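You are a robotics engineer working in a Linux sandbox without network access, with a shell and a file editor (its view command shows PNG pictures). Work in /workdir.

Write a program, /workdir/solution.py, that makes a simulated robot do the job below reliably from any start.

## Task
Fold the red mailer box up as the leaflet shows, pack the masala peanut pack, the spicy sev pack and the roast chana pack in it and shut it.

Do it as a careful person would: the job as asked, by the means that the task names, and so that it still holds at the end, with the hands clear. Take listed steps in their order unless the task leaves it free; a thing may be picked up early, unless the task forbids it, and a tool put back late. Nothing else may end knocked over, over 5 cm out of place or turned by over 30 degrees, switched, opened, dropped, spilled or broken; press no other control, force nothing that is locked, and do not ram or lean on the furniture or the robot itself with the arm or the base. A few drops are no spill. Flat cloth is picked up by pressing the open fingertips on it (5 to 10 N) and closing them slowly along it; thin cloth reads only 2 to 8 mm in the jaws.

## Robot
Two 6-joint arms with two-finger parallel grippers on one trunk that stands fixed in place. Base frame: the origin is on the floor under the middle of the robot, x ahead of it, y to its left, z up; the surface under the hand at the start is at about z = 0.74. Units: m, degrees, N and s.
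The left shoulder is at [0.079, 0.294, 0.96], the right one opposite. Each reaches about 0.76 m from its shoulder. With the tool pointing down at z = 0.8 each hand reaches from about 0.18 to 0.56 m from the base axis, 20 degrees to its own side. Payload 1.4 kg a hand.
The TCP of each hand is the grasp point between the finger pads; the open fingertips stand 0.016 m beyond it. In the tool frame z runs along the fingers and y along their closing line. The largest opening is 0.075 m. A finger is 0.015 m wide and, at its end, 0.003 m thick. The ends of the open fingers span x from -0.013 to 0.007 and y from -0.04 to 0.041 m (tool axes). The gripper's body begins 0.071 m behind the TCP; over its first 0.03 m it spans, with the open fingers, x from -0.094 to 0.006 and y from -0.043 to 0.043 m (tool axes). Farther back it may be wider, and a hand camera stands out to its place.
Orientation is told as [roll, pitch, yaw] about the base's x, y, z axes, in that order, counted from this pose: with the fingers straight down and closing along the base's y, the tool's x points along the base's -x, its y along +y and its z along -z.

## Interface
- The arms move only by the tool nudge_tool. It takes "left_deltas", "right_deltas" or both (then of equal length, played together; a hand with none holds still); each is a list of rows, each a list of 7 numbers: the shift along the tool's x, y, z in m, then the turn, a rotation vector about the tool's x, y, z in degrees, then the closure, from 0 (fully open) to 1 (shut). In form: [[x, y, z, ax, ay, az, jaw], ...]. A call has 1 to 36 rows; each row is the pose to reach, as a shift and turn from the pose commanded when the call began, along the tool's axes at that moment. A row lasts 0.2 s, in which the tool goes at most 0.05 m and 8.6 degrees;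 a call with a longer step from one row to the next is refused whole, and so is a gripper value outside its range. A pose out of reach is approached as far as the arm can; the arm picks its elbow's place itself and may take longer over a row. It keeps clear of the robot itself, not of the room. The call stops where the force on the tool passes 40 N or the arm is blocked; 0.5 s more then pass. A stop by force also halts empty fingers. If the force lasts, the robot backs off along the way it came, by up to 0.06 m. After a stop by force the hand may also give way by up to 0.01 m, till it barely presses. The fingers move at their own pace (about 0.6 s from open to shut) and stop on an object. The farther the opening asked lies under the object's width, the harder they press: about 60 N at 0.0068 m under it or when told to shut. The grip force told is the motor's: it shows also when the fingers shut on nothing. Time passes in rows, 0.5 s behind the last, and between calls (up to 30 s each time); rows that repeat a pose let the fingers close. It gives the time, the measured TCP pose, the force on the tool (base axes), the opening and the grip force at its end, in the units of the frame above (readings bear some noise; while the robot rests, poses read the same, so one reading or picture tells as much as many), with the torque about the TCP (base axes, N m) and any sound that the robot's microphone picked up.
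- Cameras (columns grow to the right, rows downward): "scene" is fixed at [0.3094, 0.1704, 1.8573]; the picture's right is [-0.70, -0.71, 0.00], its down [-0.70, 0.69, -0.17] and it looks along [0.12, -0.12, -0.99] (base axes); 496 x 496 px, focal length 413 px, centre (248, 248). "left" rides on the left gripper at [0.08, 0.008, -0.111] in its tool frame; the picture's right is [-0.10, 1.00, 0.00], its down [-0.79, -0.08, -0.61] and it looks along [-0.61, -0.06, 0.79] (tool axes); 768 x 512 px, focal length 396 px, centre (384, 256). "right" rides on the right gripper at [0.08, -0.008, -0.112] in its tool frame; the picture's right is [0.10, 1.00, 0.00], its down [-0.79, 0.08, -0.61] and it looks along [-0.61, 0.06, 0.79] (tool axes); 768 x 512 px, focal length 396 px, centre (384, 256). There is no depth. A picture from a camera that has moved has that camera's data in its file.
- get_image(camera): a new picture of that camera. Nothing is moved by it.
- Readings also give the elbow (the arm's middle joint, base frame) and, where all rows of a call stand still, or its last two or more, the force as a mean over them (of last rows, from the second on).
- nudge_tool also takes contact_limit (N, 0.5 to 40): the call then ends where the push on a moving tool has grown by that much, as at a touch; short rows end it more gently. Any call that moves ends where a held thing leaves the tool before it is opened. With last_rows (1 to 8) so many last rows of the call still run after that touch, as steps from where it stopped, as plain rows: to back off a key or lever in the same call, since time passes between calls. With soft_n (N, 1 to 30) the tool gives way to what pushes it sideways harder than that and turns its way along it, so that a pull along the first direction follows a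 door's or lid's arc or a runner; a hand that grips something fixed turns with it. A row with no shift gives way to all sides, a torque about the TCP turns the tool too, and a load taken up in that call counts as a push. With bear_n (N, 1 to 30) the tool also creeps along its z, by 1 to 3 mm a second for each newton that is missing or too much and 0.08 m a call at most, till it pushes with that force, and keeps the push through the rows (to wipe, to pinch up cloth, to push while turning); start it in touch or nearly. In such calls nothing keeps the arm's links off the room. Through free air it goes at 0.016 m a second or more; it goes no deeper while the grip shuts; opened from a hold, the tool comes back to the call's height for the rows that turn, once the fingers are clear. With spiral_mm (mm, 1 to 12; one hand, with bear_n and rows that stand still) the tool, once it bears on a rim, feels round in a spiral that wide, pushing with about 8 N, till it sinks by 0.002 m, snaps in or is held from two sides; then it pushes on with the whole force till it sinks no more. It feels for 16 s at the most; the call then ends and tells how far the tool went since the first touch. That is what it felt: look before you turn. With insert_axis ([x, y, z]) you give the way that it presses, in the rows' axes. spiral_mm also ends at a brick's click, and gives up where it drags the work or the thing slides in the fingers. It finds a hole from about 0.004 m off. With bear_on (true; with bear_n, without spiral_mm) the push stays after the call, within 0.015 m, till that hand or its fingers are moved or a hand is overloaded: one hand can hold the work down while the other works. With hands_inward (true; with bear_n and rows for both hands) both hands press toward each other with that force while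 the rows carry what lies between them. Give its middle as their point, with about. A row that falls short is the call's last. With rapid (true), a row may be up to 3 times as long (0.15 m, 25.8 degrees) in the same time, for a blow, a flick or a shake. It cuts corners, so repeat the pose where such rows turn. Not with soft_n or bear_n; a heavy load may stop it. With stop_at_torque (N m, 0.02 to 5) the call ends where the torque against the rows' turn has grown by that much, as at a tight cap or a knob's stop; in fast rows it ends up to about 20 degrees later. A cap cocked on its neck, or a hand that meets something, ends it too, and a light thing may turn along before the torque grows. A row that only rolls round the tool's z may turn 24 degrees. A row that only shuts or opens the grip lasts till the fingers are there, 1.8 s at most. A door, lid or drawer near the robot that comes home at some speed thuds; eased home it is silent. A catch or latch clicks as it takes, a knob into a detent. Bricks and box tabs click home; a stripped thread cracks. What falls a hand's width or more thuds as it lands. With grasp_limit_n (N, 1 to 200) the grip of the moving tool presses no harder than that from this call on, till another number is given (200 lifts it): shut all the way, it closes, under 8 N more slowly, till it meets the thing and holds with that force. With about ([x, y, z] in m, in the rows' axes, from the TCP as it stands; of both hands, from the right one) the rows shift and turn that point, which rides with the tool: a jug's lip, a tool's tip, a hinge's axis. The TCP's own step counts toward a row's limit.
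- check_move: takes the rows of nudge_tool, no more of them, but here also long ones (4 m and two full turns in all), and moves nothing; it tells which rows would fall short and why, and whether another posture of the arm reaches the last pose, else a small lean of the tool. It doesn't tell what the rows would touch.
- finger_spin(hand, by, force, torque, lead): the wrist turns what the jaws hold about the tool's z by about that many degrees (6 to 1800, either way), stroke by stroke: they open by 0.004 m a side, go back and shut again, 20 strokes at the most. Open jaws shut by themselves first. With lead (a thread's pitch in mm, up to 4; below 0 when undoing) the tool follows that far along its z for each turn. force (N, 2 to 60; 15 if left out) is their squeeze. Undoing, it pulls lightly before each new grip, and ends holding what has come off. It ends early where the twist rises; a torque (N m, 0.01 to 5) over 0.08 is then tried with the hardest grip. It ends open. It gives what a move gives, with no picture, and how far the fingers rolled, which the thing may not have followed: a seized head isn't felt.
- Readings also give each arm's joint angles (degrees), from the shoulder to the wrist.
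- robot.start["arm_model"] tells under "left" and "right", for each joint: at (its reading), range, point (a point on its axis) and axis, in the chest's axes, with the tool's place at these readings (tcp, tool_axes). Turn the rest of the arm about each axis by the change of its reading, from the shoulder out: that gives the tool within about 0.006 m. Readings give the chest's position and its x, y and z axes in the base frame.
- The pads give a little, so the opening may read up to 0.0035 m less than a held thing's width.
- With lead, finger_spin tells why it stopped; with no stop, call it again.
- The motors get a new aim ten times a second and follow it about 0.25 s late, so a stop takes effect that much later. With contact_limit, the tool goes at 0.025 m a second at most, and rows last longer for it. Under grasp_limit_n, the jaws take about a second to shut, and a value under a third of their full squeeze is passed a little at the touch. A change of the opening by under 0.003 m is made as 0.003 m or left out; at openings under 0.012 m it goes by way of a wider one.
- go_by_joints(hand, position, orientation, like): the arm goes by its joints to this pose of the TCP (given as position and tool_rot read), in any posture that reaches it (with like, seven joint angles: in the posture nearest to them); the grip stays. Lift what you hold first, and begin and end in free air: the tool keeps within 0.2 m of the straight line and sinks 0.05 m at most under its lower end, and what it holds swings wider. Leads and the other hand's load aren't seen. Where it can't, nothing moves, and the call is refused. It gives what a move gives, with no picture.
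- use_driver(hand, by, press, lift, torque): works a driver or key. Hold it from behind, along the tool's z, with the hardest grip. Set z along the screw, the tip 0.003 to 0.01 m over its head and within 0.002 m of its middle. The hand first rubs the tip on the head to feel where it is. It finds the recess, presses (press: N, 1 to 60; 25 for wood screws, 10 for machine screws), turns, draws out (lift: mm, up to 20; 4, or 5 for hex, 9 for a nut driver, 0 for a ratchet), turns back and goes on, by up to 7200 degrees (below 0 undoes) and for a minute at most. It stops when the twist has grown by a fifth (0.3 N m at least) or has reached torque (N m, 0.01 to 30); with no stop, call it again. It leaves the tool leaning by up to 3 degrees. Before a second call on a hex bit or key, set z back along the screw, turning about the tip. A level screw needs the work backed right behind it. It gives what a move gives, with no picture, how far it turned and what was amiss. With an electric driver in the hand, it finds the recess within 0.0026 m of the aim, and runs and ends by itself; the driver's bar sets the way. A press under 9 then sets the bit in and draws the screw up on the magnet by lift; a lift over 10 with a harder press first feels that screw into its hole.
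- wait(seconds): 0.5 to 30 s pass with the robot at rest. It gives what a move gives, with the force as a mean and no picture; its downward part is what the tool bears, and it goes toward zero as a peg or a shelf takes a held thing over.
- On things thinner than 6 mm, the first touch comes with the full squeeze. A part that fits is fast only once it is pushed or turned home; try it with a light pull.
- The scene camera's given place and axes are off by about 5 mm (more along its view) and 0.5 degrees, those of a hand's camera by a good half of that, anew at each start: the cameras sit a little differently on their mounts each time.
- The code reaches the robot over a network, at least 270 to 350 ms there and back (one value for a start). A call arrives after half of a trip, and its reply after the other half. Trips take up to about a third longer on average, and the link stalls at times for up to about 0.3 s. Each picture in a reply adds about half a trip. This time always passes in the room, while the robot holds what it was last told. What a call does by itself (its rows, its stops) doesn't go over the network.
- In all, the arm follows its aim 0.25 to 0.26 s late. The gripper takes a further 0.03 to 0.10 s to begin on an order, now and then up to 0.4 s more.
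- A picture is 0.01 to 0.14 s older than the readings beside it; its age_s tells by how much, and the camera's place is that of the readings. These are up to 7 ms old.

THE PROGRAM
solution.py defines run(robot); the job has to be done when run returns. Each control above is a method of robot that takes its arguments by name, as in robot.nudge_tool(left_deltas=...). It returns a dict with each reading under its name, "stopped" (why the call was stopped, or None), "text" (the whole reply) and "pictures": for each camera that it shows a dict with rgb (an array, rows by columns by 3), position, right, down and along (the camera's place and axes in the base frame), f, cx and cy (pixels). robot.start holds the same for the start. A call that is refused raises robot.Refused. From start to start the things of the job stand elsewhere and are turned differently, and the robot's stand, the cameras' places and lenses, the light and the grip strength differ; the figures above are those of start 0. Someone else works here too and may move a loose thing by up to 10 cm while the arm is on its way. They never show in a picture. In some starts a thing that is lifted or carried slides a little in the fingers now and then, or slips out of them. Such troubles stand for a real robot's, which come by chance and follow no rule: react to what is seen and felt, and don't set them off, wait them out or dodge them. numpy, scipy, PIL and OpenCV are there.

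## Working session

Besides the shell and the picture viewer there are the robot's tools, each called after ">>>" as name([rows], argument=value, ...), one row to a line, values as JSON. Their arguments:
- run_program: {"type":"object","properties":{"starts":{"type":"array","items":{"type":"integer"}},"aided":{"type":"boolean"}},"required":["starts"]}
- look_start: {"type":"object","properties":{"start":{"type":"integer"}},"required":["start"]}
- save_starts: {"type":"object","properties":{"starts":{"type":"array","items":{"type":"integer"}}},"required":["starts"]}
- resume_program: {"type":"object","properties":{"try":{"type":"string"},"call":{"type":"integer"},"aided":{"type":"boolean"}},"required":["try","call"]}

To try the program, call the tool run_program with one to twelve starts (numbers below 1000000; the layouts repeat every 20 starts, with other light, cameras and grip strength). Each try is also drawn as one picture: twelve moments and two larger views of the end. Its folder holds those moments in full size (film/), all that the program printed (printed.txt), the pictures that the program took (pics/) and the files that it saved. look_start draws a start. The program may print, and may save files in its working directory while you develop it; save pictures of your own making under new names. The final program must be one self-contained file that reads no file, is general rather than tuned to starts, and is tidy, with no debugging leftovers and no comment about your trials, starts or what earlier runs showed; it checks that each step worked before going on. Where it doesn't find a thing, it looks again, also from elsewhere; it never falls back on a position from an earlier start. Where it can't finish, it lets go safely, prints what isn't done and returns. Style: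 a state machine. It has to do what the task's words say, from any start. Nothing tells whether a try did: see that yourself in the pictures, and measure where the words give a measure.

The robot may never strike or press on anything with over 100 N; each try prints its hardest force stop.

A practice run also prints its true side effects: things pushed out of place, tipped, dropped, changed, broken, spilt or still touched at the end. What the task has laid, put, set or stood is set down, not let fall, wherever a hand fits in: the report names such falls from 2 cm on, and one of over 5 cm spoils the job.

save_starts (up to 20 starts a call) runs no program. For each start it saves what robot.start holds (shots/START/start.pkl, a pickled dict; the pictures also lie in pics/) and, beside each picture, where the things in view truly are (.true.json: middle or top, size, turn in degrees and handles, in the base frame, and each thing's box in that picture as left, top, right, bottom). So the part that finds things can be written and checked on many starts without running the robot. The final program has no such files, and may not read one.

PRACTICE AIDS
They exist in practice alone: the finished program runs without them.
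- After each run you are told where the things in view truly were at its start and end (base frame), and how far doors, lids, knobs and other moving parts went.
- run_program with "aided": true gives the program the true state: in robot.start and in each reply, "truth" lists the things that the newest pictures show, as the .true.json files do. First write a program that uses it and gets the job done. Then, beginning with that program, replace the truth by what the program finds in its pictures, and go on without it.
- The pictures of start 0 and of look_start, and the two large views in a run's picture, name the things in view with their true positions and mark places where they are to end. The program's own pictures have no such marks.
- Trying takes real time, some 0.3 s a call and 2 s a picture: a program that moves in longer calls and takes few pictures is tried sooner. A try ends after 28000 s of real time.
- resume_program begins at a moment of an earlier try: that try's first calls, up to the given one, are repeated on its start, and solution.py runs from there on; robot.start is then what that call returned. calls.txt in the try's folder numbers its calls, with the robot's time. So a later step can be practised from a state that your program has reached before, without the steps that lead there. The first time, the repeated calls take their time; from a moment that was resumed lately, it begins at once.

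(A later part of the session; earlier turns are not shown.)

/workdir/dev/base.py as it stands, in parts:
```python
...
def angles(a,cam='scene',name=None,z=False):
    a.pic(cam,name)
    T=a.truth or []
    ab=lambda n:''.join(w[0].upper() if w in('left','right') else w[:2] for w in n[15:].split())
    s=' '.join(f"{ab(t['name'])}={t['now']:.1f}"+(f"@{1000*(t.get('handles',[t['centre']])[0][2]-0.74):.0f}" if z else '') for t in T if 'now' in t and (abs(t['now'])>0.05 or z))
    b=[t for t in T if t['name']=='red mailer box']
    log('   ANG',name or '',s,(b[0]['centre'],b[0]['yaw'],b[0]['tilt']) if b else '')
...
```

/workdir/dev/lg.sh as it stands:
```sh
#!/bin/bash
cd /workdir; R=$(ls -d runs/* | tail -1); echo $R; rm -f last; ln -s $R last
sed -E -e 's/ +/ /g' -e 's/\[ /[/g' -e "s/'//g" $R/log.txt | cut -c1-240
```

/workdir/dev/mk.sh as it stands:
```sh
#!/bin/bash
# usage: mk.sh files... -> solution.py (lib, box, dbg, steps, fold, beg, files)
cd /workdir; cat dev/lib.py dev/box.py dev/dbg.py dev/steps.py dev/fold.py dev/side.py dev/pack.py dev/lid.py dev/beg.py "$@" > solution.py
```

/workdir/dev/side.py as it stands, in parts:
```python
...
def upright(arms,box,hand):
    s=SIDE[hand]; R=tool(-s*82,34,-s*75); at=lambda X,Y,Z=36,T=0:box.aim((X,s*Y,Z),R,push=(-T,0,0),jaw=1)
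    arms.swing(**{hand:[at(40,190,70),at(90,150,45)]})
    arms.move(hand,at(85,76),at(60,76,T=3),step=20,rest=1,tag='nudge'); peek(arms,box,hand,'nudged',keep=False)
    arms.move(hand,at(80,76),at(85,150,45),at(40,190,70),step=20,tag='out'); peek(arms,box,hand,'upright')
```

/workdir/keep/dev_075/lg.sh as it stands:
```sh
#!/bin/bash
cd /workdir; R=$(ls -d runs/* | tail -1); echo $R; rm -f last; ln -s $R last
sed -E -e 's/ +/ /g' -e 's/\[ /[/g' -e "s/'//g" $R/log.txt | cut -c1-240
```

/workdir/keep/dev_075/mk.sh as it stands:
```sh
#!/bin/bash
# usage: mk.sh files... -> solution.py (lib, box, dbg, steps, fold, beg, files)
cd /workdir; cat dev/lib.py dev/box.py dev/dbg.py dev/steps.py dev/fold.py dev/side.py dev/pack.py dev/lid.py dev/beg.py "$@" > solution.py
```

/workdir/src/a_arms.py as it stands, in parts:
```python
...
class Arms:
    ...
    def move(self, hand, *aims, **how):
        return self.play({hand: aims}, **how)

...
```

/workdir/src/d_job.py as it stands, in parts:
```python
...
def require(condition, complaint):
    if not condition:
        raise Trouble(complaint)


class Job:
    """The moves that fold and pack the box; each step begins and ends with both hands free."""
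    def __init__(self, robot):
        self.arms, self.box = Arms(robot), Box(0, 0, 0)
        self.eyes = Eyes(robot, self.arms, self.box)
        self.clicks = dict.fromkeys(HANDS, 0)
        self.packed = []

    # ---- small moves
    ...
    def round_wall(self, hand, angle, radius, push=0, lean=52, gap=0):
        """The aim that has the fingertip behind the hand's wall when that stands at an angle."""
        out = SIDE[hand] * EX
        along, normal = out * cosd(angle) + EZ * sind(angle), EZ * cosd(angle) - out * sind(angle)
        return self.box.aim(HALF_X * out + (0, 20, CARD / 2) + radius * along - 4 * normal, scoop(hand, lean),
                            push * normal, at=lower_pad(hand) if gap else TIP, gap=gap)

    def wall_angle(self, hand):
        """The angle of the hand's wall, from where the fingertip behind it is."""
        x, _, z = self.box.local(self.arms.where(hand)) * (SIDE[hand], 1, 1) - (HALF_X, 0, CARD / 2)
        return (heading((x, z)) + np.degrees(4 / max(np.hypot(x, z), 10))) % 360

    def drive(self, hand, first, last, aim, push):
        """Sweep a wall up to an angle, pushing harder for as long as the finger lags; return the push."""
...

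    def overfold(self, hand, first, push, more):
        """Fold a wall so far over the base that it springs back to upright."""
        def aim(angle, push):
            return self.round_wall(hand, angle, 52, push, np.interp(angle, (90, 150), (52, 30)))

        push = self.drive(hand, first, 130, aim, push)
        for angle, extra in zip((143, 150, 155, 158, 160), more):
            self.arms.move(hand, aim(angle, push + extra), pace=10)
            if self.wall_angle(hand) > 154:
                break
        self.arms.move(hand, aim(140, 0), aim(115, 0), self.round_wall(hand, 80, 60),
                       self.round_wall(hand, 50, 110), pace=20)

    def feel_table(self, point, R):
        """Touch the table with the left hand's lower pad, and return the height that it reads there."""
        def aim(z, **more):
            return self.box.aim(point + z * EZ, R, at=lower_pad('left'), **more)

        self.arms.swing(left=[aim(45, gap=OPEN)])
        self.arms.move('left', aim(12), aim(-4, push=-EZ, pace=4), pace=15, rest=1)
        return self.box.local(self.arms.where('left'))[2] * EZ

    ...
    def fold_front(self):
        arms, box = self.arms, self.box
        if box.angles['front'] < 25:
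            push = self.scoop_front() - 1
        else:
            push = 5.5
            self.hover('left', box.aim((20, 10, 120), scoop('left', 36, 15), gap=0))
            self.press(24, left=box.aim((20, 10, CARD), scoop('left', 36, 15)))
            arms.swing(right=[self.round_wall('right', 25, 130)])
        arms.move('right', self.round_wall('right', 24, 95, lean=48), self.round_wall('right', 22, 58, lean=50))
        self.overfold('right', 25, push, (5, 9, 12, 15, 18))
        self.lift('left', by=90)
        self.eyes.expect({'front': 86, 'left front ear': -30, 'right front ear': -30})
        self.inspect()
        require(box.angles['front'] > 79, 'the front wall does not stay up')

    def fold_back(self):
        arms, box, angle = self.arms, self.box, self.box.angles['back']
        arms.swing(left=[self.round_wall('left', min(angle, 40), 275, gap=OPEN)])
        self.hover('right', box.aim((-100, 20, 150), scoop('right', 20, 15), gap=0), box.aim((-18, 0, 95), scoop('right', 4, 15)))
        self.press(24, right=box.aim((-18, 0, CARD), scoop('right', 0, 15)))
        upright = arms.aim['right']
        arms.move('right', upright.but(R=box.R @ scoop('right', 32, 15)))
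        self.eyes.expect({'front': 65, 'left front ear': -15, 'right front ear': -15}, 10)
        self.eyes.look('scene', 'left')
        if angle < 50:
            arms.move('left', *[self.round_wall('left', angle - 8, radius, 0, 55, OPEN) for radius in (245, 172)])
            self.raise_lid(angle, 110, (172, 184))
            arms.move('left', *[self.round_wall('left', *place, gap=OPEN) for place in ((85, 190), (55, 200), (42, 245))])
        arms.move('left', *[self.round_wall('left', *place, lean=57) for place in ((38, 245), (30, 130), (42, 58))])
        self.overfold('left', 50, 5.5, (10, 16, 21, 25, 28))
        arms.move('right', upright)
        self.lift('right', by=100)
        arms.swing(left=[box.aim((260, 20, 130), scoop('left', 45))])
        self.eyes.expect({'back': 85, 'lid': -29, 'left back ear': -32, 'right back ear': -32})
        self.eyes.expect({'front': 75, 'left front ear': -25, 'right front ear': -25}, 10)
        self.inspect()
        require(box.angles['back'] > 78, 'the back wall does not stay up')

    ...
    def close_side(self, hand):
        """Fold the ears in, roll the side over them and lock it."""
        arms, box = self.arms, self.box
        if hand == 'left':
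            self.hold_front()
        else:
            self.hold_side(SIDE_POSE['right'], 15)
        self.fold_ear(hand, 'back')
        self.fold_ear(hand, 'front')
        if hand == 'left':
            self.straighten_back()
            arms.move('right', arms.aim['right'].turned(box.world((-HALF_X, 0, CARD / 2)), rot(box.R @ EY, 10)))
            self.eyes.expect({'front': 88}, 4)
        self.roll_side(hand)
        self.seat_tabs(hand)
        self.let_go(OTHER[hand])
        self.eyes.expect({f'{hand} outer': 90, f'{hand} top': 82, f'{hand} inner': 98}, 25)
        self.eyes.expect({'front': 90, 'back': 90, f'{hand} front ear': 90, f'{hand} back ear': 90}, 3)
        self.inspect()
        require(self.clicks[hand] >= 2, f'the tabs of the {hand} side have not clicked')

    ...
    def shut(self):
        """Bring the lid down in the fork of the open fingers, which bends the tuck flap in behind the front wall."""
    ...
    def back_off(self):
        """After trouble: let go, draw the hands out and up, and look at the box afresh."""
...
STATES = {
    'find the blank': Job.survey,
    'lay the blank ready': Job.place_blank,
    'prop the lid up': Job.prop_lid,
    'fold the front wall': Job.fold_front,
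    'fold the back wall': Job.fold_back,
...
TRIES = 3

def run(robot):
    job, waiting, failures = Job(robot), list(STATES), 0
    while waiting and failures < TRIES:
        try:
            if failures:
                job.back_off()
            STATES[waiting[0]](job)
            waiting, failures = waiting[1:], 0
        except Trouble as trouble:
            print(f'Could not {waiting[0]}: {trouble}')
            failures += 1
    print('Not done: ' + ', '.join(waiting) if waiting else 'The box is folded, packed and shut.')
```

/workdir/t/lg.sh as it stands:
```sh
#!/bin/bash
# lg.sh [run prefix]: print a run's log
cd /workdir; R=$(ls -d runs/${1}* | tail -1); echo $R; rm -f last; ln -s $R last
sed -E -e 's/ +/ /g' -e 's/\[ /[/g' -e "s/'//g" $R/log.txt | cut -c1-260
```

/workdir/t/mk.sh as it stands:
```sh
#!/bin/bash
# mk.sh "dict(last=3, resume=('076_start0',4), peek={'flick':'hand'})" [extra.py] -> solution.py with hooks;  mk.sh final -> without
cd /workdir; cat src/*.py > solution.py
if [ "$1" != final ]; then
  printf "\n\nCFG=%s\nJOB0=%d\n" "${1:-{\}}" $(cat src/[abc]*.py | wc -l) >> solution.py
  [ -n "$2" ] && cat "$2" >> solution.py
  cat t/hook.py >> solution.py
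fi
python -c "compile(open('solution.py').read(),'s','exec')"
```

>>> resume_program(try="077_start0", call=89, aided=true)

```text
start 0: the program ran to its end; ended at 358 s after 106 calls; force stops 0; side effects: none; picture: runs/079_start0/film.png
truly, at the start (base frame, m): red mailer box middle [0.424, 0.196, 0.741], turned -102.0 degrees; masala peanut pack middle [0.352, -0.226, 0.757], turned -77.0 degrees; red mailer box inside top [0.427, 0.195, 0.743], turned -102.0 degrees; spicy sev pack middle [0.426, -0.205, 0.757], turned -74.0 degrees; roast chana pack middle [0.499, -0.184, 0.757], turned -71.0 degrees; red mailer box front wall middle [0.337, 0.214, 0.741], turned to 0.0 degrees (shut 90.0, open 0.0); red mailer box right front ear middle [0.314, 0.101, 0.741], turned to -0.0 degrees (shut 90.0, open 0.0); red mailer box right outer wall middle [0.398, 0.072, 0.741], turned to -0.0 degrees (shut 90.0, open 0.0); red mailer box left front ear middle [0.361, 0.326, 0.741], turned to -0.0 degrees (shut 90.0, open 0.0); red mailer box right wall top middle [0.391, 0.037, 0.741], turned to 0.0 degrees (shut 90.0, open 0.0); red mailer box back wall middle [0.511, 0.178, 0.741], turned to -0.0 degrees (shut 90.0, open 0.0); red mailer box left outer wall middle [0.449, 0.319, 0.741], turned to -0.0 degrees (shut 90.0, open 0.0); red mailer box right back ear middle [0.486, 0.065, 0.741], turned to 0.0 degrees (shut 90.0, open 0.0); red mailer box right inner wall middle [0.384, 0.003, 0.741], turned to 0.0 degrees (shut 90.0, open 0.0); red mailer box left wall top middle [0.456, 0.354, 0.741], turned to 0.0 degrees (shut 90.0, open 0.0); red mailer box left back ear middle [0.533, 0.291, 0.741], turned to 0.0 degrees (shut 90.0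, open 0.0)
truly, at the end (base frame, m): red mailer box middle [0.403, 0.218, 0.742], turned -76.0 degrees; masala peanut pack middle [0.352, -0.226, 0.757], turned -77.0 degrees; red mailer box inside top [0.407, 0.219, 0.743], turned -76.0 degrees; spicy sev pack middle [0.426, -0.205, 0.757], turned -74.0 degrees; roast chana pack middle [0.499, -0.184, 0.757], turned -71.0 degrees; red mailer box left lid wing middle [0.491, 0.348, 0.843], turned to 1.0 degrees (shut 90.0, open 0.0); red mailer box left inner wall middle [0.377, 0.323, 0.816], turned to 67.4 degrees (shut 90.0, open 0.0); red mailer box left wall top middle [0.371, 0.349, 0.796], turned to 29.4 degrees (shut 90.0, open 0.0); pack tray middle [0.426, -0.205, 0.747], turned -74.0 degrees; red mailer box left back ear middle [0.424, 0.32, 0.78], turned to 80.7 degrees (shut 90.0, open 0.0); red mailer box left outer wall middle [0.376, 0.328, 0.767], turned to 50.9 degrees (shut 90.0, open 0.0); red mailer box left front ear middle [0.343, 0.299, 0.778], turned to 81.7 degrees (shut 90.0, open 0.0); red mailer box lid middle [0.517, 0.246, 0.843], turned to -19.9 degrees (shut 90.0, open 0.0); red mailer box tuck flap middle [0.572, 0.259, 0.905], turned to -1.3 degrees (shut 90.0, open 0.0); red mailer box back wall middle [0.47, 0.234, 0.772], turned to 68.3 degrees (shut 90.0, open 0.0); red mailer box front wall middle [0.342, 0.203, 0.774], turned to 78.2 degrees (shut 90.0, open 0.0)
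truly, parts that move: red mailer box front wall turns from 90 (shut) to 0 (open) degrees: 0 at the start, 0 to 92.5 on the way, 78.2 at the end; red mailer box right front ear turns from 90 (shut) to 0 (open) degrees: -0 at the start, -37.6 to -0 on the way, -33.7 at the end; red mailer box right outer wall turns from 90 (shut) to 0 (open) degrees: -0 at the start, -0 to 8.8 on the way, 0.2 at the end; red mailer box left front ear turns from 90 (shut) to 0 (open) degrees: -0 at the start, -37.6 to 158.8 on the way, 81.7 at the end; red mailer box right wall top turns from 90 (shut) to 0 (open) degrees: 0 at the start, 0 to 2.5 on the way, 0.8 at the end; red mailer box back wall turns from 90 (shut) to 0 (open) degrees: -0 at the start, -0 to 147 on the way, 68.3 at the end; red mailer box left outer wall turns from 90 (shut) to 0 (open) degrees: -0 at the start, -0.9 to 90.4 on the way, 50.9 at the end; red mailer box right back ear turns from 90 (shut) to 0 (open) degrees: 0 at the start, -27.6 to 0.3 on the way, -7.3 at the end
Could not close the left side: the tabs of the left side have not clicked
Not done: close the left side, close the right side, fold the right wing, fold the left wing and the tuck flap, pack the masala peanut pack, pack the spicy sev pack, pack the roast chana pack, shut the lid
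```

```bash
cd /workdir; t/lg.sh | grep -v "^s "
```

```text
runs/079_start0
== 4 fold the back wall #89 t172 real0
L #92 hover:88/fold_back:296 s 0.95 [407 115 88] d[0.1 1.5 0.8] tilt13.0 
m #94 press:94/fold_back:297 r at[-18 -1 8] e[0 -1 9] w0
m #95 press:97/fold_back:297 r at[-19 1 6] e[0 2 -2] w0
m #96 press:97/fold_back:297 r at[-20 3 3] e[-2 3 -3] w0
m #97 fold_back:299 r at[-32 7 -2] e[-14 6 -9] w0
 SEE #98 fold_back:299 [404. 105. 85. 0.] front69 tuck1 back12 Lfe-14 Rfe-14 lid7
L #100 fold_back:301 sl 0.93 [405 110 86] d[0.5 4.7 0.7] front68 Lfe-15~10 Rfe-17(-14)
m #101 fold_back:303 l at[230 20 10] e[2 0 -1] w75
 SEE #102 fold_back:303 [404. 105. 85. 0.] tuck1 front69 lid7 back12 Lfe-14 Rfe-14
m #103 raise_lid:233/fold_back:304 l at[-3 20 177] e[0 0 1] w75
m #104 fold_back:305 l at[241 21 162] e[0 1 0] w75
 SEE #105 fold_back:305 [404. 105. 85. 0.] front69 tuck1 back41 Lfe-14 Rfe-14 lid8
m #106 fold_back:306 l at[104 20 37] e[2 0 -1] w0
 SEE #107 fold_back:306 [404. 105. 85. 0.] front68 back44 lid8 Lfe-14 Rfe-14 tuck1
m #108 drive:182/overfold:194 l at[37 18 39] e[11 -2 -5] w0
m #109 drive:182/overfold:194 l at[36 19 38] e[10 -1 -5] w0
m #110 drive:182/overfold:194 l at[35 19 38] e[9 -1 -6] w0
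m #111 drive:182/overfold:194 l at[35 19 38] e[9 -1 -5] w0
m #112 overfold:196/fold_back:307 l at[23 20 31] e[6 0 -5] w0
 SEE #113 overfold:196/fold_back:307 [404. 105. 85. 0.] back135 front68 lid-29 Lbe-1 Lfe-14 Rfe-14 Rbe-1
m #114 overfold:196/fold_back:307 l at[20 23 26] e[7 3 -5] w0
 SEE #115 overfold:196/fold_back:307 [404. 105. 85. 0.] back142 front68 lid-38 Lbe-15 Lfe-14 Rfe-14 Rbe-15
m #116 overfold:196/fold_back:307 l at[19 27 21] e[8 7 -6] w0
 SEE #117 overfold:196/fold_back:307 [404. 105. 85. 0.] back147 front68 lid-44 Lbe-28 Lfe-14 Rfe-14 Rbe-28
m #118 overfold:199/fold_back:307 l at[129 22 81] e[-1 2 -2] w0
 SEE #119 overfold:199/fold_back:307 [404. 105. 85. 0.] front68 lid-19 back78 tuck-1 Lfe-14 Rfe-14 Lbe-11
m #120 fold_back:308 r at[-21 3 4] e[-8 5 -3] w0
 SEE #121 fold_back:308 [404. 105. 85. 0.] front75 lid-19 back78 tuck-1 Lfe-21 Lbe-11 Rfe-21 Rbe-11
m #122 lift:101/fold_back:309 r at[-22 4 97] e[-1 1 -6] w0
L #127 inspect:80/fold_back:313 slr 0.93 [404 109 86] d[0.1 3.7 0.7] front76 back78 lid-20 Lfe-28(-24) Lbe-16(-11)~5 Rfe-21(-24)~4 Rbe-15(-11)
== 5 turn the box #127 t230 real76
L #129 hover:88/turn_box:322 s 0.95 [404 108 86] d[0. 3. 0.7] Lbe-16(-11)~5 Rfe-21(-24)~4 Rbe-15
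m #130 turn_box:323 l at[-66 24 40] e[-2 -1 2] w60
j #131 turn_box:324 l (0, 25) w2.5
m #132 carry:116/turn_box:325 l at[87 77 38] e[-1 -2 0] w2
L #134 carry:118/turn_box:325 sr 0.97 [403 194 13] d[-0.7 2.7 0.6] Lbe-13(-11) Rfe-21(-26)~4 Rbe-13(-11)
j #135 turn_box:326 l (38,) w38.5
m #136 turn_box:327 l at[-75 86 206] e[-1 1 -2] w38
L #140 inspect:80/turn_box:329 slr 0.95 [404 194 12] d[-0.5 2.9 0.4] front79 Rfe-21~4
== 6 close the left side #140 t255 real106
L #142 hover:88/hold_front:338 s 0.96 [403 194 12] d[-1.2 2.9 0.2] Rfe-21(-26)~4
m #143 hold_front:339/close_side:438 r at[-61 -55 36] e[0 0 3] w52
j #144 hold_front:340/close_side:438 r (0, 30) w2.4
m #145 lean:104/hold_front:341 r at[-63 -57 30] e[-3 -3 -4] w2
m #147 fold_ear:375/close_side:441 l at[96 118 19] e[-2 1 -3] w0
m #148 fold_ear:376/close_side:441 l at[48 53 29] e[11 -1 7] w0
m #149 fold_ear:377/close_side:441 l at[-25 141 45] e[-1 0 -2] w0
L #152 fold_ear:380/close_side:441 ls 0.85 [402 193 12] d[-0.9 2.4 1.1] front82 Lbe79(81)~19 Rfe-21(-26)~4
m #154 fold_ear:375/close_side:442 l at[-99 118 21] e[0 2 -1] w0
m #155 fold_ear:376/close_side:442 l at[-45 53 22] e[-8 -1 0] w0
m #156 fold_ear:377/close_side:442 l at[24 139 49] e[0 -2 2] w0
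L #159 fold_ear:380/close_side:442 ls 0.85 [402 193 12] d[-1.5 2.3 1.1] Lfe86(82)~29 Lbe80 Rfe-21(-26)~4
m #161 straighten_back:389/close_side:444 l at[46 82 30] e[-14 6 -6] w0
m #162 straighten_back:390/close_side:444 l at[41 189 68] e[1 -1 -2] w0
m #163 close_side:445 r at[-56 -57 31] e[-4 -3 -4] w2
m #165 roll_side:411/close_side:447 r at[-50 -62 46] e[3 0 4] w2
m #166 roll_side:412/close_side:447 l at[-1 206 30] e[-1 1 -2] w0
m #167 roll_side:413/close_side:447 r at[-53 -59 31] e[0 -5 -4] w2
m #168 roll_side:414/close_side:447 l at[-1 83 118] e[-1 -3 0] w75
m #169 roll_side:416/close_side:447 l at[-2 45 85] e[-2 0 1] w75
m #170 roll_side:417/close_side:447 l at[0 49 51] e[-8 5 -1] w72
m #171 roll_side:418/close_side:447 l at[10 58 38] e[2 -8 26] w35
m #172 roll_side:421/close_side:447 l at[10 70 38] e[2 -15 26] w33
m #173 seat_tabs:425/close_side:448 l at[10 76 38] e[2 -14 26] w30
j #174 seat_tabs:427/close_side:448 l (15,) w29.7
j #175 seat_tabs:430/close_side:448 l (0,) w29.6
j #176 seat_tabs:427/close_side:448 l (15,) w29.6
j #177 seat_tabs:430/close_side:448 l (0,) w29.6
j #178 seat_tabs:427/close_side:448 l (15,) w29.0
j #179 seat_tabs:430/close_side:448 l (0,) w29.0
j #180 seat_tabs:427/close_side:448 l (15,) w29.0
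j #181 seat_tabs:430/close_side:448 l (0,) w29.0
j #182 seat_tabs:427/close_side:448 l (15,) w28.9
j #183 seat_tabs:430/close_side:448 l (0,) w28.9
j #184 seat_tabs:427/close_side:448 l (15,) w28.8
j #185 seat_tabs:430/close_side:448 l (0,) w28.8
j #186 seat_tabs:431/close_side:448 l (30,) w33.9
 ! 187 seat_tabs:432/close_side:448 {stopped: stopped in row 4 (left hand): the held thing left the tool; the commanded pose is now the measured one, stopped in row 4 (left hand): the held thing left the tool; the commanded pose is now the measured one}
m #187 seat_tabs:432/close_side:448 l at[7 89 106] e[-1 -1 -4] w30
m #188 let_go:107/close_side:449 r at[-42 -31 73] e[7 14 38] w2
j #189 let_go:108/close_side:449 r (30,) w30.5
m #190 let_go:110/close_side:449 r at[-53 -72 200] e[16 17 60] w30
L #195 inspect:80/close_side:452 slr 0.69 [404 219 14] d[1. 1. 0.] front90(78) lid-27(-20) Lfe90(82) Lbe90(81) Lo100(51) Lt113(29)~17 Li136(67)~16 Rfe-21~4
 TROUBLE the tabs of the left side have not clicked
END
t357 real252 calls195 off [-0.5 0.3 -0.4 0.9 -0.5 2.5] [0.7 -0. -0.3 -1. 0.4 -3.5]
```

```bash
cd /workdir; ls last/film last/pics | tr '\n' ' '; grep -n "def " keep/dev_075/side.py; sed -n '/def close_side/,$p' keep/dev_075/side.py | head -80
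```

```text
last/film: 00_172s.png 01_190s.png 02_194s.png 03_212s.png 04_216s.png 05_222s.png 06_237s.png 07_256s.png 08_279s.png 09_314s.png 10_350s.png 11_358s.png  last/pics: 114_right.json 114_right.png 117_scene.json 117_scene.png 123_scene.json 123_scene.png 124_scene.json 124_scene.png 125_left.json 125_left.png 127_scene.json 127_scene.png 130_scene.json 130_scene.png 132_scene.json 132_scene.png 138_scene.json 138_scene.png 140_scene.json 140_scene.png 142_scene.json 142_scene.png 144_scene.json 144_scene.png 146_scene.json 146_scene.png 150_scene.json 150_scene.png 151_left.json 151_left.png 152_right.json 152_right.png 154_scene.json 154_scene.png 158_scene.json 158_scene.png 159_right.json 159_right.png 163_scene.json 163_scene.png 164_left.json 164_left.png 165_right.json 165_right.png 167_scene.json 167_scene.png 177_left.json 177_left.png 178_scene.json 178_scene.png 184_left.json 184_left.png 185_scene.json 185_scene.png 222_scene.json 222_scene.png 223_left.json 223_left.png 224_right.json 224_right.png 1:def pointing(az,el,camera):
4:def carry(arms,box,hand,grip,R,goal,lift=0):
9:def turn_box(arms,box,goal):
17:def fold_ear(arms,box,hand,end,top=156):
19:    def aim(b,T=0,r=40,up=0,st=True):
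31:def grab_front(arms,box,hand,Y,angle=82,force=15):
37:def tilted(box,aim,s,by):
41:def roll_side(arms,box,hand,holder):
44:    def under(a,b,c,T,lean,gap=0,y=210,off=5):
54:    def jaws(y,z,gap,total,T=0):
61:def clicks(reply): return str(reply.get('heard') or '').count('click')
62:def seat(arms,box,hand):
71:def grab_side(arms,box,hand,force=15):
75:def let_go(arms,box,hand,by=70):
80:def upright(arms,box,hand):
```

```bash
cd /workdir; sed -n '17,100p' keep/dev_075/side.py; python - <<'E'
import cv2,numpy as np
a=cv2.imread('last/film/09_314s.png'); print(a.shape)
b=cv2.imread('last/pics/184_left.png')[::-1,::-1]; c=cv2.imread('last/pics/223_left.png')[::-1,::-1]
h=400
r=lambda i:cv2.resize(i,(int(i.shape[1]*h/i.shape[0]),h),interpolation=cv2.INTER_AREA)
cv2.imwrite('/tmp/m.png',np.hstack([r(a),r(b)]))
E
```

```text
def fold_ear(arms,box,hand,end,top=156):
    s=SIDE[hand]; name=('bear' if end>0 else 'fear')+hand[0].upper(); H=vec(end*56.4,s*89.8,22)
    def aim(b,T=0,r=40,up=0,st=True):
        d=vec(-end*sind(b),s*cosd(b),0); n=vec(-end*cosd(b),-s*sind(b),0)
        if end>0: R=tool(-s*np.interp(b,(-45,20,155),(82,80,72)),np.interp(b,(20,155),(34,44)),s*np.interp(b,(10,120),(-75,0)))
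        else: R=tool(-s*np.interp(b,(-45,60,155),(74,92,105)),42)
        return box.aim(H+r*d-4*n+up*EZ,R,push=T*n,jaw=1,st={name:b} if st else None)
    first=box.angles.get(name,-40)-(40 if end>0 else 28)
    a0=aim(first,0,50,st=False); back=lambda d,up:a0.but(point=a0.point+box.R@vec(0,s*d,up))
    arms.swing(**{hand:[back(55,40)]})
    arms.move(hand,back(40,8),a0,step=25,tag='near')
    arms.move(hand,*[aim(b,2.2) for b in np.linspace(first+25,top,13)],step=18,tag='ear'); peek(arms,box,hand,name+'max',keep=False)
    arms.move(hand,aim(130),aim(100),aim(75,0,45,st=False).but(st={name:88}),aim(60,0,95,25,False),step=22,tag='out'); peek(arms,box,hand,name)

def grab_front(arms,box,hand,Y,angle=82,force=15):
    s=SIDE[hand]; wall=rot(EY,angle-90); R=wall@tool(-90*s,56); at=lambda h:vec(-56.4,Y,CARD/2)+wall@vec(0,0,h)
    arms.swing(**{hand:[box.aim(at(120),R,jaw=0.3)]})
    arms.move(hand,box.aim(at(80),R),box.aim(at(32),R),step=20,tag='down')
    arms.move(hand,arms.aim[hand].but(jaw=1),grasp_limit_n=30,tag='pinch')
    arms.move(hand,arms.aim[hand].but(point=arms.where(hand),push=(0,0,-force)),step=12,tag='lean')
def tilted(box,aim,s,by):
    """The aim, turned with the box about its bottom edge opposite the side s."""
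    pivot=box.world((0,-s*93.2,0)); R=rot(box.R@EX,s*by)
    return aim.but(point=pivot+R@(aim.point-pivot),R=R@aim.R,push=(0,0,0))
def roll_side(arms,box,hand,holder):
    s=SIDE[hand]; n=hand[0].upper(); inward=-s*EY
    pose=lambda lean,el=65:rot(np.cross(inward,EZ),lean)@tool(0,el)
    def under(a,b,c,T,lean,gap=0,y=210,off=5):
        st={'outer'+n:a,'top'+n:b,'inner'+n:c}; Rp,tp=fold(st)['inner'+n]
        return box.aim(Rp@vec(0,s*y,-off)+tp,pose(lean),(0,-s*gap/2,16),T*Rp[:,2],1-gap/75,st)
    held=arms.aim[holder]
    arms.swing(**{hand:[box.aim((20,s*275,70),pose(52),jaw=1)]})
    arms.move(holder,tilted(box,held,s,0),tilted(box,held,s,13),step=15,tag='tilt'); peek(arms,box,hand,'tilt'+n,keep=False)
    arms.move(hand,box.aim((0,s*255,38),pose(52)),box.aim((0,s*205,32),pose(52)),step=20,tag='under')
    arms.move(holder,tilted(box,held,s,0),held,step=15,tag='flat'); peek(arms,box,hand,'flat'+n,keep=False); a,b,c=20,3,3
    arms.move(hand,*[under(x,b+5,c+5,1.6,np.interp(x,(30,90),(52,15)),np.interp(x,(55,90),(0,75))) for x in np.linspace(a+5,90,6)],step=20,tag='raise'); peek(arms,box,hand,'raised'+n)
    arms.move(hand,under(90,25,12,2.5,8,75),under(90,45,13,2.5,3,75),under(90,65,14,2.5,0,75),step=15,tag='over'); peek(arms,box,hand,'over'+n)
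    def jaws(y,z,gap,total,T=0):
        d=vec(0,-s*cosd(total),-sind(total))
        return box.aim((8,s*y,z),pose(0),(0,-s*gap/2,16),T*d,1-gap/75,{'top'+n:min(88,total*0.65),'inner'+n:total-min(88,total*0.65)})
    arms.move(hand,jaws(43,68,75,90,2.5),jaws(44,52,72,110,2.5),step=8,tag='spread'); peek(arms,box,hand,'spread'+n)
    arms.move(hand,jaws(46,46,56,117,2.5),jaws(51,36,47,130,2.5),jaws(55,28,42,141,2.5),jaws(60,19,37,151,2),jaws(66,12,31,159,2),step=4,rest=1,loose=True,tag='sink'); peek(arms,box,hand,'sink'+n)
    arms.move(hand,jaws(76,12,18,170,2),jaws(85,12,9.6,180).but(jaw=1),step=4,loose=True,rest=2,tag='close'); peek(arms,box,hand,'hard'+n)
    seat(arms,box,hand)
def clicks(reply): return str(reply.get('heard') or '').count('click')
def seat(arms,box,hand):
    P=lambda z,F=0,jaw=None:box.aim((8,SIDE[hand]*89.7,z),tool(0,65),push=(0,0,-F),jaw=jaw); heard=0
    arms.move(hand,P(12,2),loose=True,tag='mid')
    for k in range(5):
        heard+=clicks(arms.move(hand,P(12,2,0.8),grasp_limit_n=200,loose=True,tag='pump'))
        if heard>=2 and k>=2: break
        heard+=clicks(arms.move(hand,P(12,2,1),loose=True,tag='pump'))
    log('   clicks',heard,k)
    arms.move(hand,P(14,0,0.6),loose=True,tag='open')
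def grab_side(arms,box,hand,force=15):
    s=SIDE[hand]; P=lambda z,F=0,jaw=None:box.aim((8,s*89.7,z),tool(0,65),push=(0,0,-F),jaw=jaw)
    arms.move(hand,P(95,0,0.5),P(60),P(25),step=20,tag='down')
    arms.move(hand,P(25,0,1),grasp_limit_n=40,tag='pinch')
def let_go(arms,box,hand,by=70):
    a=arms.aim[hand].but(point=arms.where(hand),push=(0,0,0),jaw=None)
    arms.move(hand,a,step=15,tag='ease')
    arms.move(hand,a.but(jaw=0.6),grasp_limit_n=200,loose=True,tag='open')
    arms.move(hand,a.but(point=a.point+(0,0,by)),tag='up')
def upright(arms,box,hand):
    s=SIDE[hand]; R=tool(-s*82,34,-s*75); at=lambda X,Y,Z=36,T=0:box.aim((X,s*Y,Z),R,push=(-T,0,0),jaw=1)
    arms.swing(**{hand:[at(40,190,70),at(90,150,45)]})
    arms.move(hand,at(85,76),at(60,76,T=3),step=20,rest=1,tag='nudge'); peek(arms,box,hand,'nudged',keep=False)
    arms.move(hand,at(80,76),at(85,150,45),at(40,190,70),step=20,tag='out'); peek(arms,box,hand,'upright')
(400, 640, 3)
```

View /tmp/m.png

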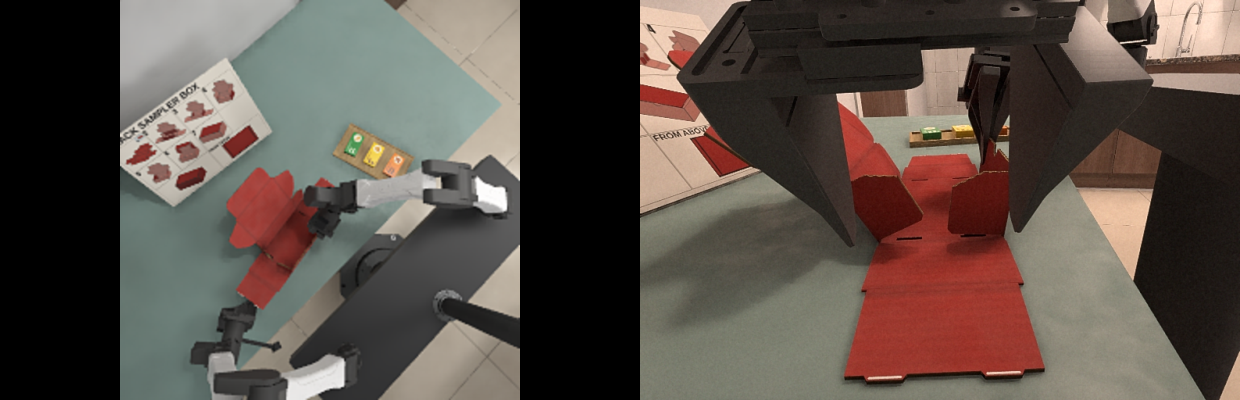

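```bash
cd /workdir; grep "overfold" runs/077_start0/log.txt | head -6; python - <<'E'
p='src/d_job.py'; s=open(p).read()
a=s.index("    def overfold("); b=s.index("    def feel_table(")
s=s[:a]+'''    def overfold(self, hand, first, push, forces, goal, radius):
        """Fold a wall so far over the base that it springs back to upright."""
        def aim(angle, push, radius=52):
            return self.round_wall(hand, angle, radius, push, np.interp(angle, (90, 150), (52, 30)))

        self.drive(hand, first, 126, aim, push)
        for force in forces:
            self.arms.move(hand, aim(min(self.wall_angle(hand) + 5, 160), force, radius), pace=10)
            if self.wall_angle(hand) > goal + 5 * self.failures:
                break
        self.arms.move(hand, aim(140, 0), aim(115, 0), self.round_wall(hand, 80, 60),
                       self.round_wall(hand, 50, 110), pace=20)

'''+s[b:]
s=s.replace("self.overfold('right', 25, push, (5, 9, 12, 15, 18))","self.overfold('right', 25, push, (10, 13, 16, 19, 22, 25), 154, 52)")
s=s.replace("self.overfold('left', 50, 5.5, (10, 16, 21, 25, 28))","self.overfold('left', 50, 6.5, (14, 19, 23, 26, 29, 32, 34), 163, 59)")
s=s.replace("require(box.angles['back'] > 78,","require(box.angles['back'] > 82,")
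s=s.replace("        self.packed = []\n","        self.failures = 0\n")
a=s.index("def run(robot)")
s=s[:a]+'''def run(robot):
    job, waiting = Job(robot), list(STATES)
    while waiting and job.failures < TRIES:
        try:
            if job.failures:
                job.back_off()
            STATES[waiting[0]](job)
            waiting, job.failures = waiting[1:], 0
        except Trouble as trouble:
            print(f'Could not {waiting[0]}: {trouble}')
            job.failures += 1
    print('Not done: ' + ', '.join(waiting) if waiting else 'The box is folded, packed and shut.')
'''
open(p,'w').write(s)
E
t/mk.sh "dict(last=7,tries=1,resume=('077_start0',4),peek={'overfold':'scene','straighten':'hand','roll_side:41':'hand','roll_side:42':'hand'})"; grep -n "def roll_side" src/d_job.py
```

```text
m #79 drive:181/overfold:193 r at[-28  25  41] e[-2  5 -3] w0
m #80 overfold:195/fold_front:286 r at[-22  26  35] e[-4  6 -1] w0
m #81 overfold:195/fold_front:286 r at[-19  27  30] e[-6  7 -1] w0
m #82 overfold:195/fold_front:286 r at[-17  27  25] e[-6  7 -2] w0
m #83 overfold:195/fold_front:286 r at[-15  27  19] e[-5  7 -6] w0
m #84 overfold:198/fold_front:286 r at[-129   19   82] e[ 2 -1 -1] w0
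393:    def roll_side(self, hand):
```

>>> resume_program(try="077_start0", call=89, aided=true)

```text
start 0: the program ran to its end; ended at 359 s after 111 calls; force stops 0; side effects: none; picture: runs/080_start0/film.png
truly, at the start (base frame, m): red mailer box middle [0.424, 0.196, 0.741], turned -102.0 degrees; masala peanut pack middle [0.352, -0.226, 0.757], turned -77.0 degrees; red mailer box inside top [0.427, 0.195, 0.743], turned -102.0 degrees; spicy sev pack middle [0.426, -0.205, 0.757], turned -74.0 degrees; roast chana pack middle [0.499, -0.184, 0.757], turned -71.0 degrees; red mailer box front wall middle [0.337, 0.214, 0.741], turned to 0.0 degrees (shut 90.0, open 0.0); red mailer box right front ear middle [0.314, 0.101, 0.741], turned to -0.0 degrees (shut 90.0, open 0.0); red mailer box right outer wall middle [0.398, 0.072, 0.741], turned to -0.0 degrees (shut 90.0, open 0.0); red mailer box left front ear middle [0.361, 0.326, 0.741], turned to -0.0 degrees (shut 90.0, open 0.0); red mailer box right wall top middle [0.391, 0.037, 0.741], turned to 0.0 degrees (shut 90.0, open 0.0); red mailer box back wall middle [0.511, 0.178, 0.741], turned to -0.0 degrees (shut 90.0, open 0.0); red mailer box left outer wall middle [0.449, 0.319, 0.741], turned to -0.0 degrees (shut 90.0, open 0.0); red mailer box right back ear middle [0.486, 0.065, 0.741], turned to 0.0 degrees (shut 90.0, open 0.0); red mailer box right inner wall middle [0.384, 0.003, 0.741], turned to 0.0 degrees (shut 90.0, open 0.0); red mailer box left wall top middle [0.456, 0.354, 0.741], turned to 0.0 degrees (shut 90.0, open 0.0); red mailer box left back ear middle [0.533, 0.291, 0.741], turned to 0.0 degrees (shut 90.0, open 0.0)
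truly, at the end (base frame, m): red mailer box middle [0.409, 0.186, 0.741], turned -79.0 degrees; masala peanut pack middle [0.352, -0.226, 0.757], turned -77.0 degrees; red mailer box inside top [0.413, 0.187, 0.743], turned -79.0 degrees; spicy sev pack middle [0.426, -0.205, 0.757], turned -74.0 degrees; roast chana pack middle [0.499, -0.184, 0.757], turned -71.0 degrees; red mailer box left lid wing middle [0.485, 0.309, 0.848], turned to 1.0 degrees (shut 90.0, open 0.0); red mailer box left wall top middle [0.384, 0.318, 0.796], turned to 41.1 degrees (shut 90.0, open 0.0); red mailer box left inner wall middle [0.39, 0.288, 0.81], turned to 66.7 degrees (shut 90.0, open 0.0); pack tray middle [0.426, -0.205, 0.747], turned -74.0 degrees; red mailer box left outer wall middle [0.388, 0.298, 0.767], turned to 50.9 degrees (shut 90.0, open 0.0); red mailer box left back ear middle [0.425, 0.283, 0.774], turned to 85.1 degrees (shut 90.0, open 0.0); red mailer box lid middle [0.505, 0.204, 0.847], turned to -37.7 degrees (shut 90.0, open 0.0); red mailer box tuck flap middle [0.561, 0.215, 0.909], turned to -1.3 degrees (shut 90.0, open 0.0); red mailer box back wall middle [0.467, 0.197, 0.774], turned to 85.8 degrees (shut 90.0, open 0.0); red mailer box right inner wall middle [0.446, -0.007, 0.744], turned to 0.8 degrees (shut 90.0, open 0.0); red mailer box front wall middle [0.354, 0.176, 0.774], turned to 90.0 degrees (shut 90.0, open 0.0)
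truly, parts that move: red mailer box front wall turns from 90 (shut) to 0 (open) degrees: 0 at the start, 0 to 92.4 on the way, 90 at the end; red mailer box right front ear turns from 90 (shut) to 0 (open) degrees: -0 at the start, -37.6 to -0 on the way, -26.5 at the end; red mailer box right outer wall turns from 90 (shut) to 0 (open) degrees: -0 at the start, -0 to 9.7 on the way, 0.6 at the end; red mailer box left front ear turns from 90 (shut) to 0 (open) degrees: -0 at the start, -37.6 to 157.6 on the way, 86.6 at the end; red mailer box right wall top turns from 90 (shut) to 0 (open) degrees: 0 at the start, 0 to 1.7 on the way, 1.2 at the end; red mailer box back wall turns from 90 (shut) to 0 (open) degrees: -0 at the start, -0 to 159.4 on the way, 85.8 at the end; red mailer box left outer wall turns from 90 (shut) to 0 (open) degrees: -0 at the start, -0 to 90.4 on the way, 50.9 at the end; red mailer box right back ear turns from 90 (shut) to 0 (open) degrees: 0 at the start, -72.9 to 0.3 on the way, -39.3 at the end
Could not close the left side: the tabs of the left side have not clicked
Not done: close the left side, close the right side, fold the right wing, fold the left wing and the tuck flap, pack the masala peanut pack, pack the spicy sev pack, pack the roast chana pack, shut the lid
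```

```bash
cd /workdir; t/lg.sh | grep -v "^s " | sed -n '/drive/,$p' | grep -v -e turn_box -e fold_ear:37 -e "^j.*seat_tabs"
```

```text
m #104 drive:182/overfold:194 l at[37 21 40] e[7 1 -6] w0
m #105 overfold:196/fold_back:307 l at[30 22 39] e[6 2 -12] w0
 SEE #106 overfold:196/fold_back:307 [405. 101. 87. 0.] back121 front69 lid-11 Lfe-14 Rfe-14
m #107 overfold:196/fold_back:307 l at[24 23 34] e[6 3 -12] w0
 SEE #108 overfold:196/fold_back:307 [405. 101. 87. 0.] back132 front69 lid-24 Lfe-14 Rfe-14
m #109 overfold:196/fold_back:307 l at[19 24 29] e[9 4 -9] w0
 SEE #110 overfold:196/fold_back:307 [405. 101. 87. 0.] back140 front69 lid-35 Lbe-10 Lfe-14 Rfe-14 Rbe-10
m #111 overfold:196/fold_back:307 l at[17 26 25] e[11 6 -7] w0
 SEE #112 overfold:196/fold_back:307 [405. 101. 87. 0.] back147 front68 lid-43 Lbe-26 Lfe-14 Rfe-14 Rbe-26
m #113 overfold:196/fold_back:307 l at[16 32 16] e[13 12 -11] w0
 SEE #114 overfold:196/fold_back:307 [405. 101. 87. 0.] back156 front68 lid-52 Lbe-58 Lfe-14 Rbe-58 Rfe-14
m #115 overfold:199/fold_back:307 l at[129 21 79] e[-1 1 -4] w0
 SEE #116 overfold:199/fold_back:307 [405. 101. 87. 0.] front68 back159 lid-54 Lbe-73 Lfe-14 Rbe-73 Rfe-14
m #117 fold_back:308 r at[-18 1 4] e[-8 2 -2] w0
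m #118 lift:101/fold_back:309 r at[-20 2 99] e[-1 1 -5] w0
L #123 inspect:80/fold_back:313 slr 0.95 [407 106 87] d[-0.3 2.8 0.2] front78 back86 lid-38(-40) Lfe-27(-24) Lbe-40 Rfe-22(-24)~4 Rbe-42
== 5 turn the box #123 t228 real69
== 6 close the left side #136 t253 real97
L #138 hover:88/hold_front:338 s 0.96 [405 192 12] d[-1. 3.1 0.3] Rfe-22(-26)~4
m #139 hold_front:339/close_side:438 r at[-61 -55 36] e[0 0 3] w52
j #140 hold_front:340/close_side:438 r (0, 30) w2.4
m #141 lean:104/hold_front:341 r at[-63 -59 30] e[-3 -4 -4] w2
L #148 fold_ear:380/close_side:441 ls 0.89 [404 191 12] d[-1.4 2.7 1. ] front82 Lbe86~18 Rfe-22(-26)~4
L #155 fold_ear:380/close_side:442 ls 0.90 [404 191 12] d[-1.5 2.7 1. ] Lfe85(81)~29 Lbe87(85)~14 Rfe-22(-26)~4
m #157 straighten_back:389/close_side:444 l at[64 83 35] e[4 7 -1] w0
 SEE #158 straighten_back:389/close_side:444 [407. 186. 10. 0.] Lbe85 Rfe-26 front82 Lw1 Lfe81 back92
m #159 straighten_back:390/close_side:444 l at[41 189 68] e[1 -1 -2] w0
 SEE #160 straighten_back:390/close_side:444 [407. 186. 10. 0.] Rfe-26 front82 Lbe85 Lw1 Lfe81 back85
m #161 close_side:445 r at[-56 -58 30] e[-4 -4 -4] w2
m #163 roll_side:411/close_side:447 r at[-52 -63 44] e[1 0 2] w2
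 SEE #164 roll_side:411/close_side:447 [407. 185. 11. 12.] Rfe-26 front92 Ro10 Rt2 back88 Rbe-39 Ri1 Lfe81
m #165 roll_side:412/close_side:447 l at[-1 207 30] e[-1 2 -2] w0
 SEE #166 roll_side:412/close_side:447 [407. 185. 11. 12.] Rfe-26 front92 Ro10 Rt2 back88 Rbe-39 Lfe81 Ri1
m #167 roll_side:413/close_side:447 r at[-54 -59 31] e[-2 -4 -3] w2
 SEE #168 roll_side:413/close_side:447 [409. 186. 11. 0.] Li8 Rfe-26 front91 Lt8 Ro1 Lo12 Rt1 Lfe82 back88 Lbe85 Rbe-39
m #169 roll_side:414/close_side:447 l at[0 83 120] e[0 -3 1] w75
 SEE #170 roll_side:414/close_side:447 [409. 186. 11. 0.] Li6 Rfe-26 Lt7 front91 Ro1 Lo90 Lfe90 Lbe90 Lw1 Rt1 back87
m #171 roll_side:416/close_side:447 l at[-1 44 85] e[-1 -1 0] w75
 SEE #172 roll_side:416/close_side:447 [409. 186. 11. 0.] Lt62 Li13 Rfe-26 Lo90 front91 Lfe90 Lbe90 Ro1 Lw1 Rt1 back87
m #173 roll_side:417/close_side:447 l at[1 48 50] e[-7 4 -2] w72
 SEE #174 roll_side:417/close_side:447 [409. 186. 11. 0.] Lt68 Li56 Lo90 Lfe90 Rfe-26 Lbe90 front91 Ro1 back87 Lw1 Rt1
m #175 roll_side:418/close_side:447 l at[8 67 13] e[0 1 1] w31
 SEE #176 roll_side:418/close_side:447 [409. 186. 11. 0.] Lo89 Li90 Lfe90 Lbe89 Lt75 Rfe-26 front91 Ro1 back87 Rt1 Lw1
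m #177 roll_side:421/close_side:447 l at[9 82 13] e[1 -3 1] w8
 SEE #178 roll_side:421/close_side:447 [409. 186. 11. 0.] Lo90 Li112 Lfe90 Lbe90 Lt68 Rfe-26 front91 Ro1 back86 Rt1 Lw1
m #179 seat_tabs:425/close_side:448 l at[8 86 13] e[0 -3 1] w8
m #193 seat_tabs:432/close_side:448 l at[6 88 107] e[-2 -2 -3] w30
m #194 let_go:107/close_side:449 r at[-51 -57 35] e[3 2 4] w2
j #195 let_go:108/close_side:449 r (30,) w30.4
m #196 let_go:110/close_side:449 r at[-72 -103 134] e[2 1 -2] w30
L #200 inspect:80/close_side:452 slr 0.87 [411 190 11] d[1.6 4.4 0.2] Lo100(51) Lt114(41)~16 Li128(67)~16 Rfe-23
 TROUBLE the tabs of the left side have not clicked
END
t358 real289 calls200 off [-0.7 0.3 -0.3 0.9 -0.5 2.4] [0.9 -0. -0.4 -1. 0.4 -3.5]
```

```bash
cd /workdir; t/lg.sh | grep "^j.*seat_tabs" | awk '{print $5,$6}' | tr '\n' ' '; for r in 066 067 069 071 072; do echo == $r; grep -E "hard|clicks|sink|spread|seated|pump" runs/${r}_start0/log.txt | sed -E 's/ +/ /g' | cut -c1-190 | head -14; done
```

```text
(15,) w15.4 (0,) w8.3 (15,) w15.4 (0,) w8.4 (15,) w15.4 (0,) w8.3 (15,) w15.4 (0,) w8.3 (15,) w15.4 (0,) w8.3 (15,) w15.4 (0,) w8.4 (30,) w30.4 == 066
 SEE seatedL #152 {'innerL': 50.8, 'fearR': -26.5, 'front': 88.8, 'topL': 55.5, 'fearL': 85.4, 'bearL': 87.1, 'outerL': 48.9, 'wingL': -1.4, 'outerR': 0.7, 'topR': 1.2, 'lid': -29.8} ([0.405
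== 067
 SEE hardL #139 {'outerL': 89.8, 'innerL': 105.6, 'bearL': 89.5, 'fearL': 89.5, 'topL': 74.7, 'fearR': -26.5, 'front': 88.6, 'outerR': 0.6, 'back': 85.8, 'wingL': -1.4, 'topR': 1.2} ([0.406,
 SEE seatedL #154 {'topL': 84.3, 'fearR': -26.5, 'front': 88.8, 'innerL': 95.0, 'outerL': 89.6, 'bearL': 89.5, 'fearL': 89.5, 'wingL': -1.4, 'outerR': 0.6, 'lid': -29.7, 'topR': 1.2} ([0.406
== 069
t352 spread r at[ 1.7 -50.7 52.2] e[-6.3 -6.7 0.2] F[ 1. 0.2 -3.7] w72.1 g0
 SEE spreadR #187 {'innerL': 95.5, 'outerL': 89.6, 'topR': 98.4, 'bearL': 89.5, 'innerR': 19.0, 'topL': 84.9, 'outerR': 89.3, 'fearL': 89.5, 'fearR': 89.8, 'bearR': 90.9, 'front': 88.8} ([0.
t356 sink r at[ 8.6 -68.9 16.1] e[ 0.6 -2.9 4.1] F[ 0.6 -0.7 -2.6] w30.8 g1
 SEE sinkR #189 {'innerL': 95.4, 'outerL': 89.6, 'innerR': 60.2, 'outerR': 90.3, 'bearL': 89.5, 'topL': 85.0, 'fearR': 89.8, 'bearR': 89.8, 'fearL': 89.5, 'topR': 99.2, 'front': 88.8} ([0.37
 SEE hardR #191 {'outerR': 90.2, 'innerL': 95.1, 'outerL': 89.7, 'innerR': 107.6, 'bearL': 89.5, 'topL': 85.4, 'fearR': 89.7, 'bearR': 89.7, 'fearL': 89.5, 'topR': 72.5, 'back': 87.9} ([0.37
 SEE seatedR #198 {'innerL': 95.0, 'outerL': 89.6, 'bearL': 89.5, 'topL': 85.4, 'fearL': 89.5, 'topR': 77.0, 'innerR': 102.2, 'outerR': 89.7, 'fearR': 89.5, 'bearR': 89.5, 'wingR': 0.6} ([0.
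== 071
== 072
 clicks 2 3
 SEE seatedR #202 {'innerL': 95.0, 'outerL': 89.6, 'bearL': 89.5, 'topL': 85.4, 'fearL': 89.5, 'topR': 79.9, 'innerR': 99.4, 'outerR': 89.6, 'wingR': 0.6, 'bearR': 89.5, 'fearR': 89.5} ([0.3
```

```bash
cd /workdir; sed -i 's/rot(box.R @ EY, 10)))/rot(box.R @ EY, 5)))/; s/self.eyes.expect({.front.: 88}, 4)/self.eyes.expect({'"'front'"': 87}, 4)/' src/d_job.py
t/mk.sh "dict(last=13,tries=1,resume=('080_start0',6),peek={'roll_side:417':'hand','roll_side:421':'hand'})"
```

```text
(no output)
```

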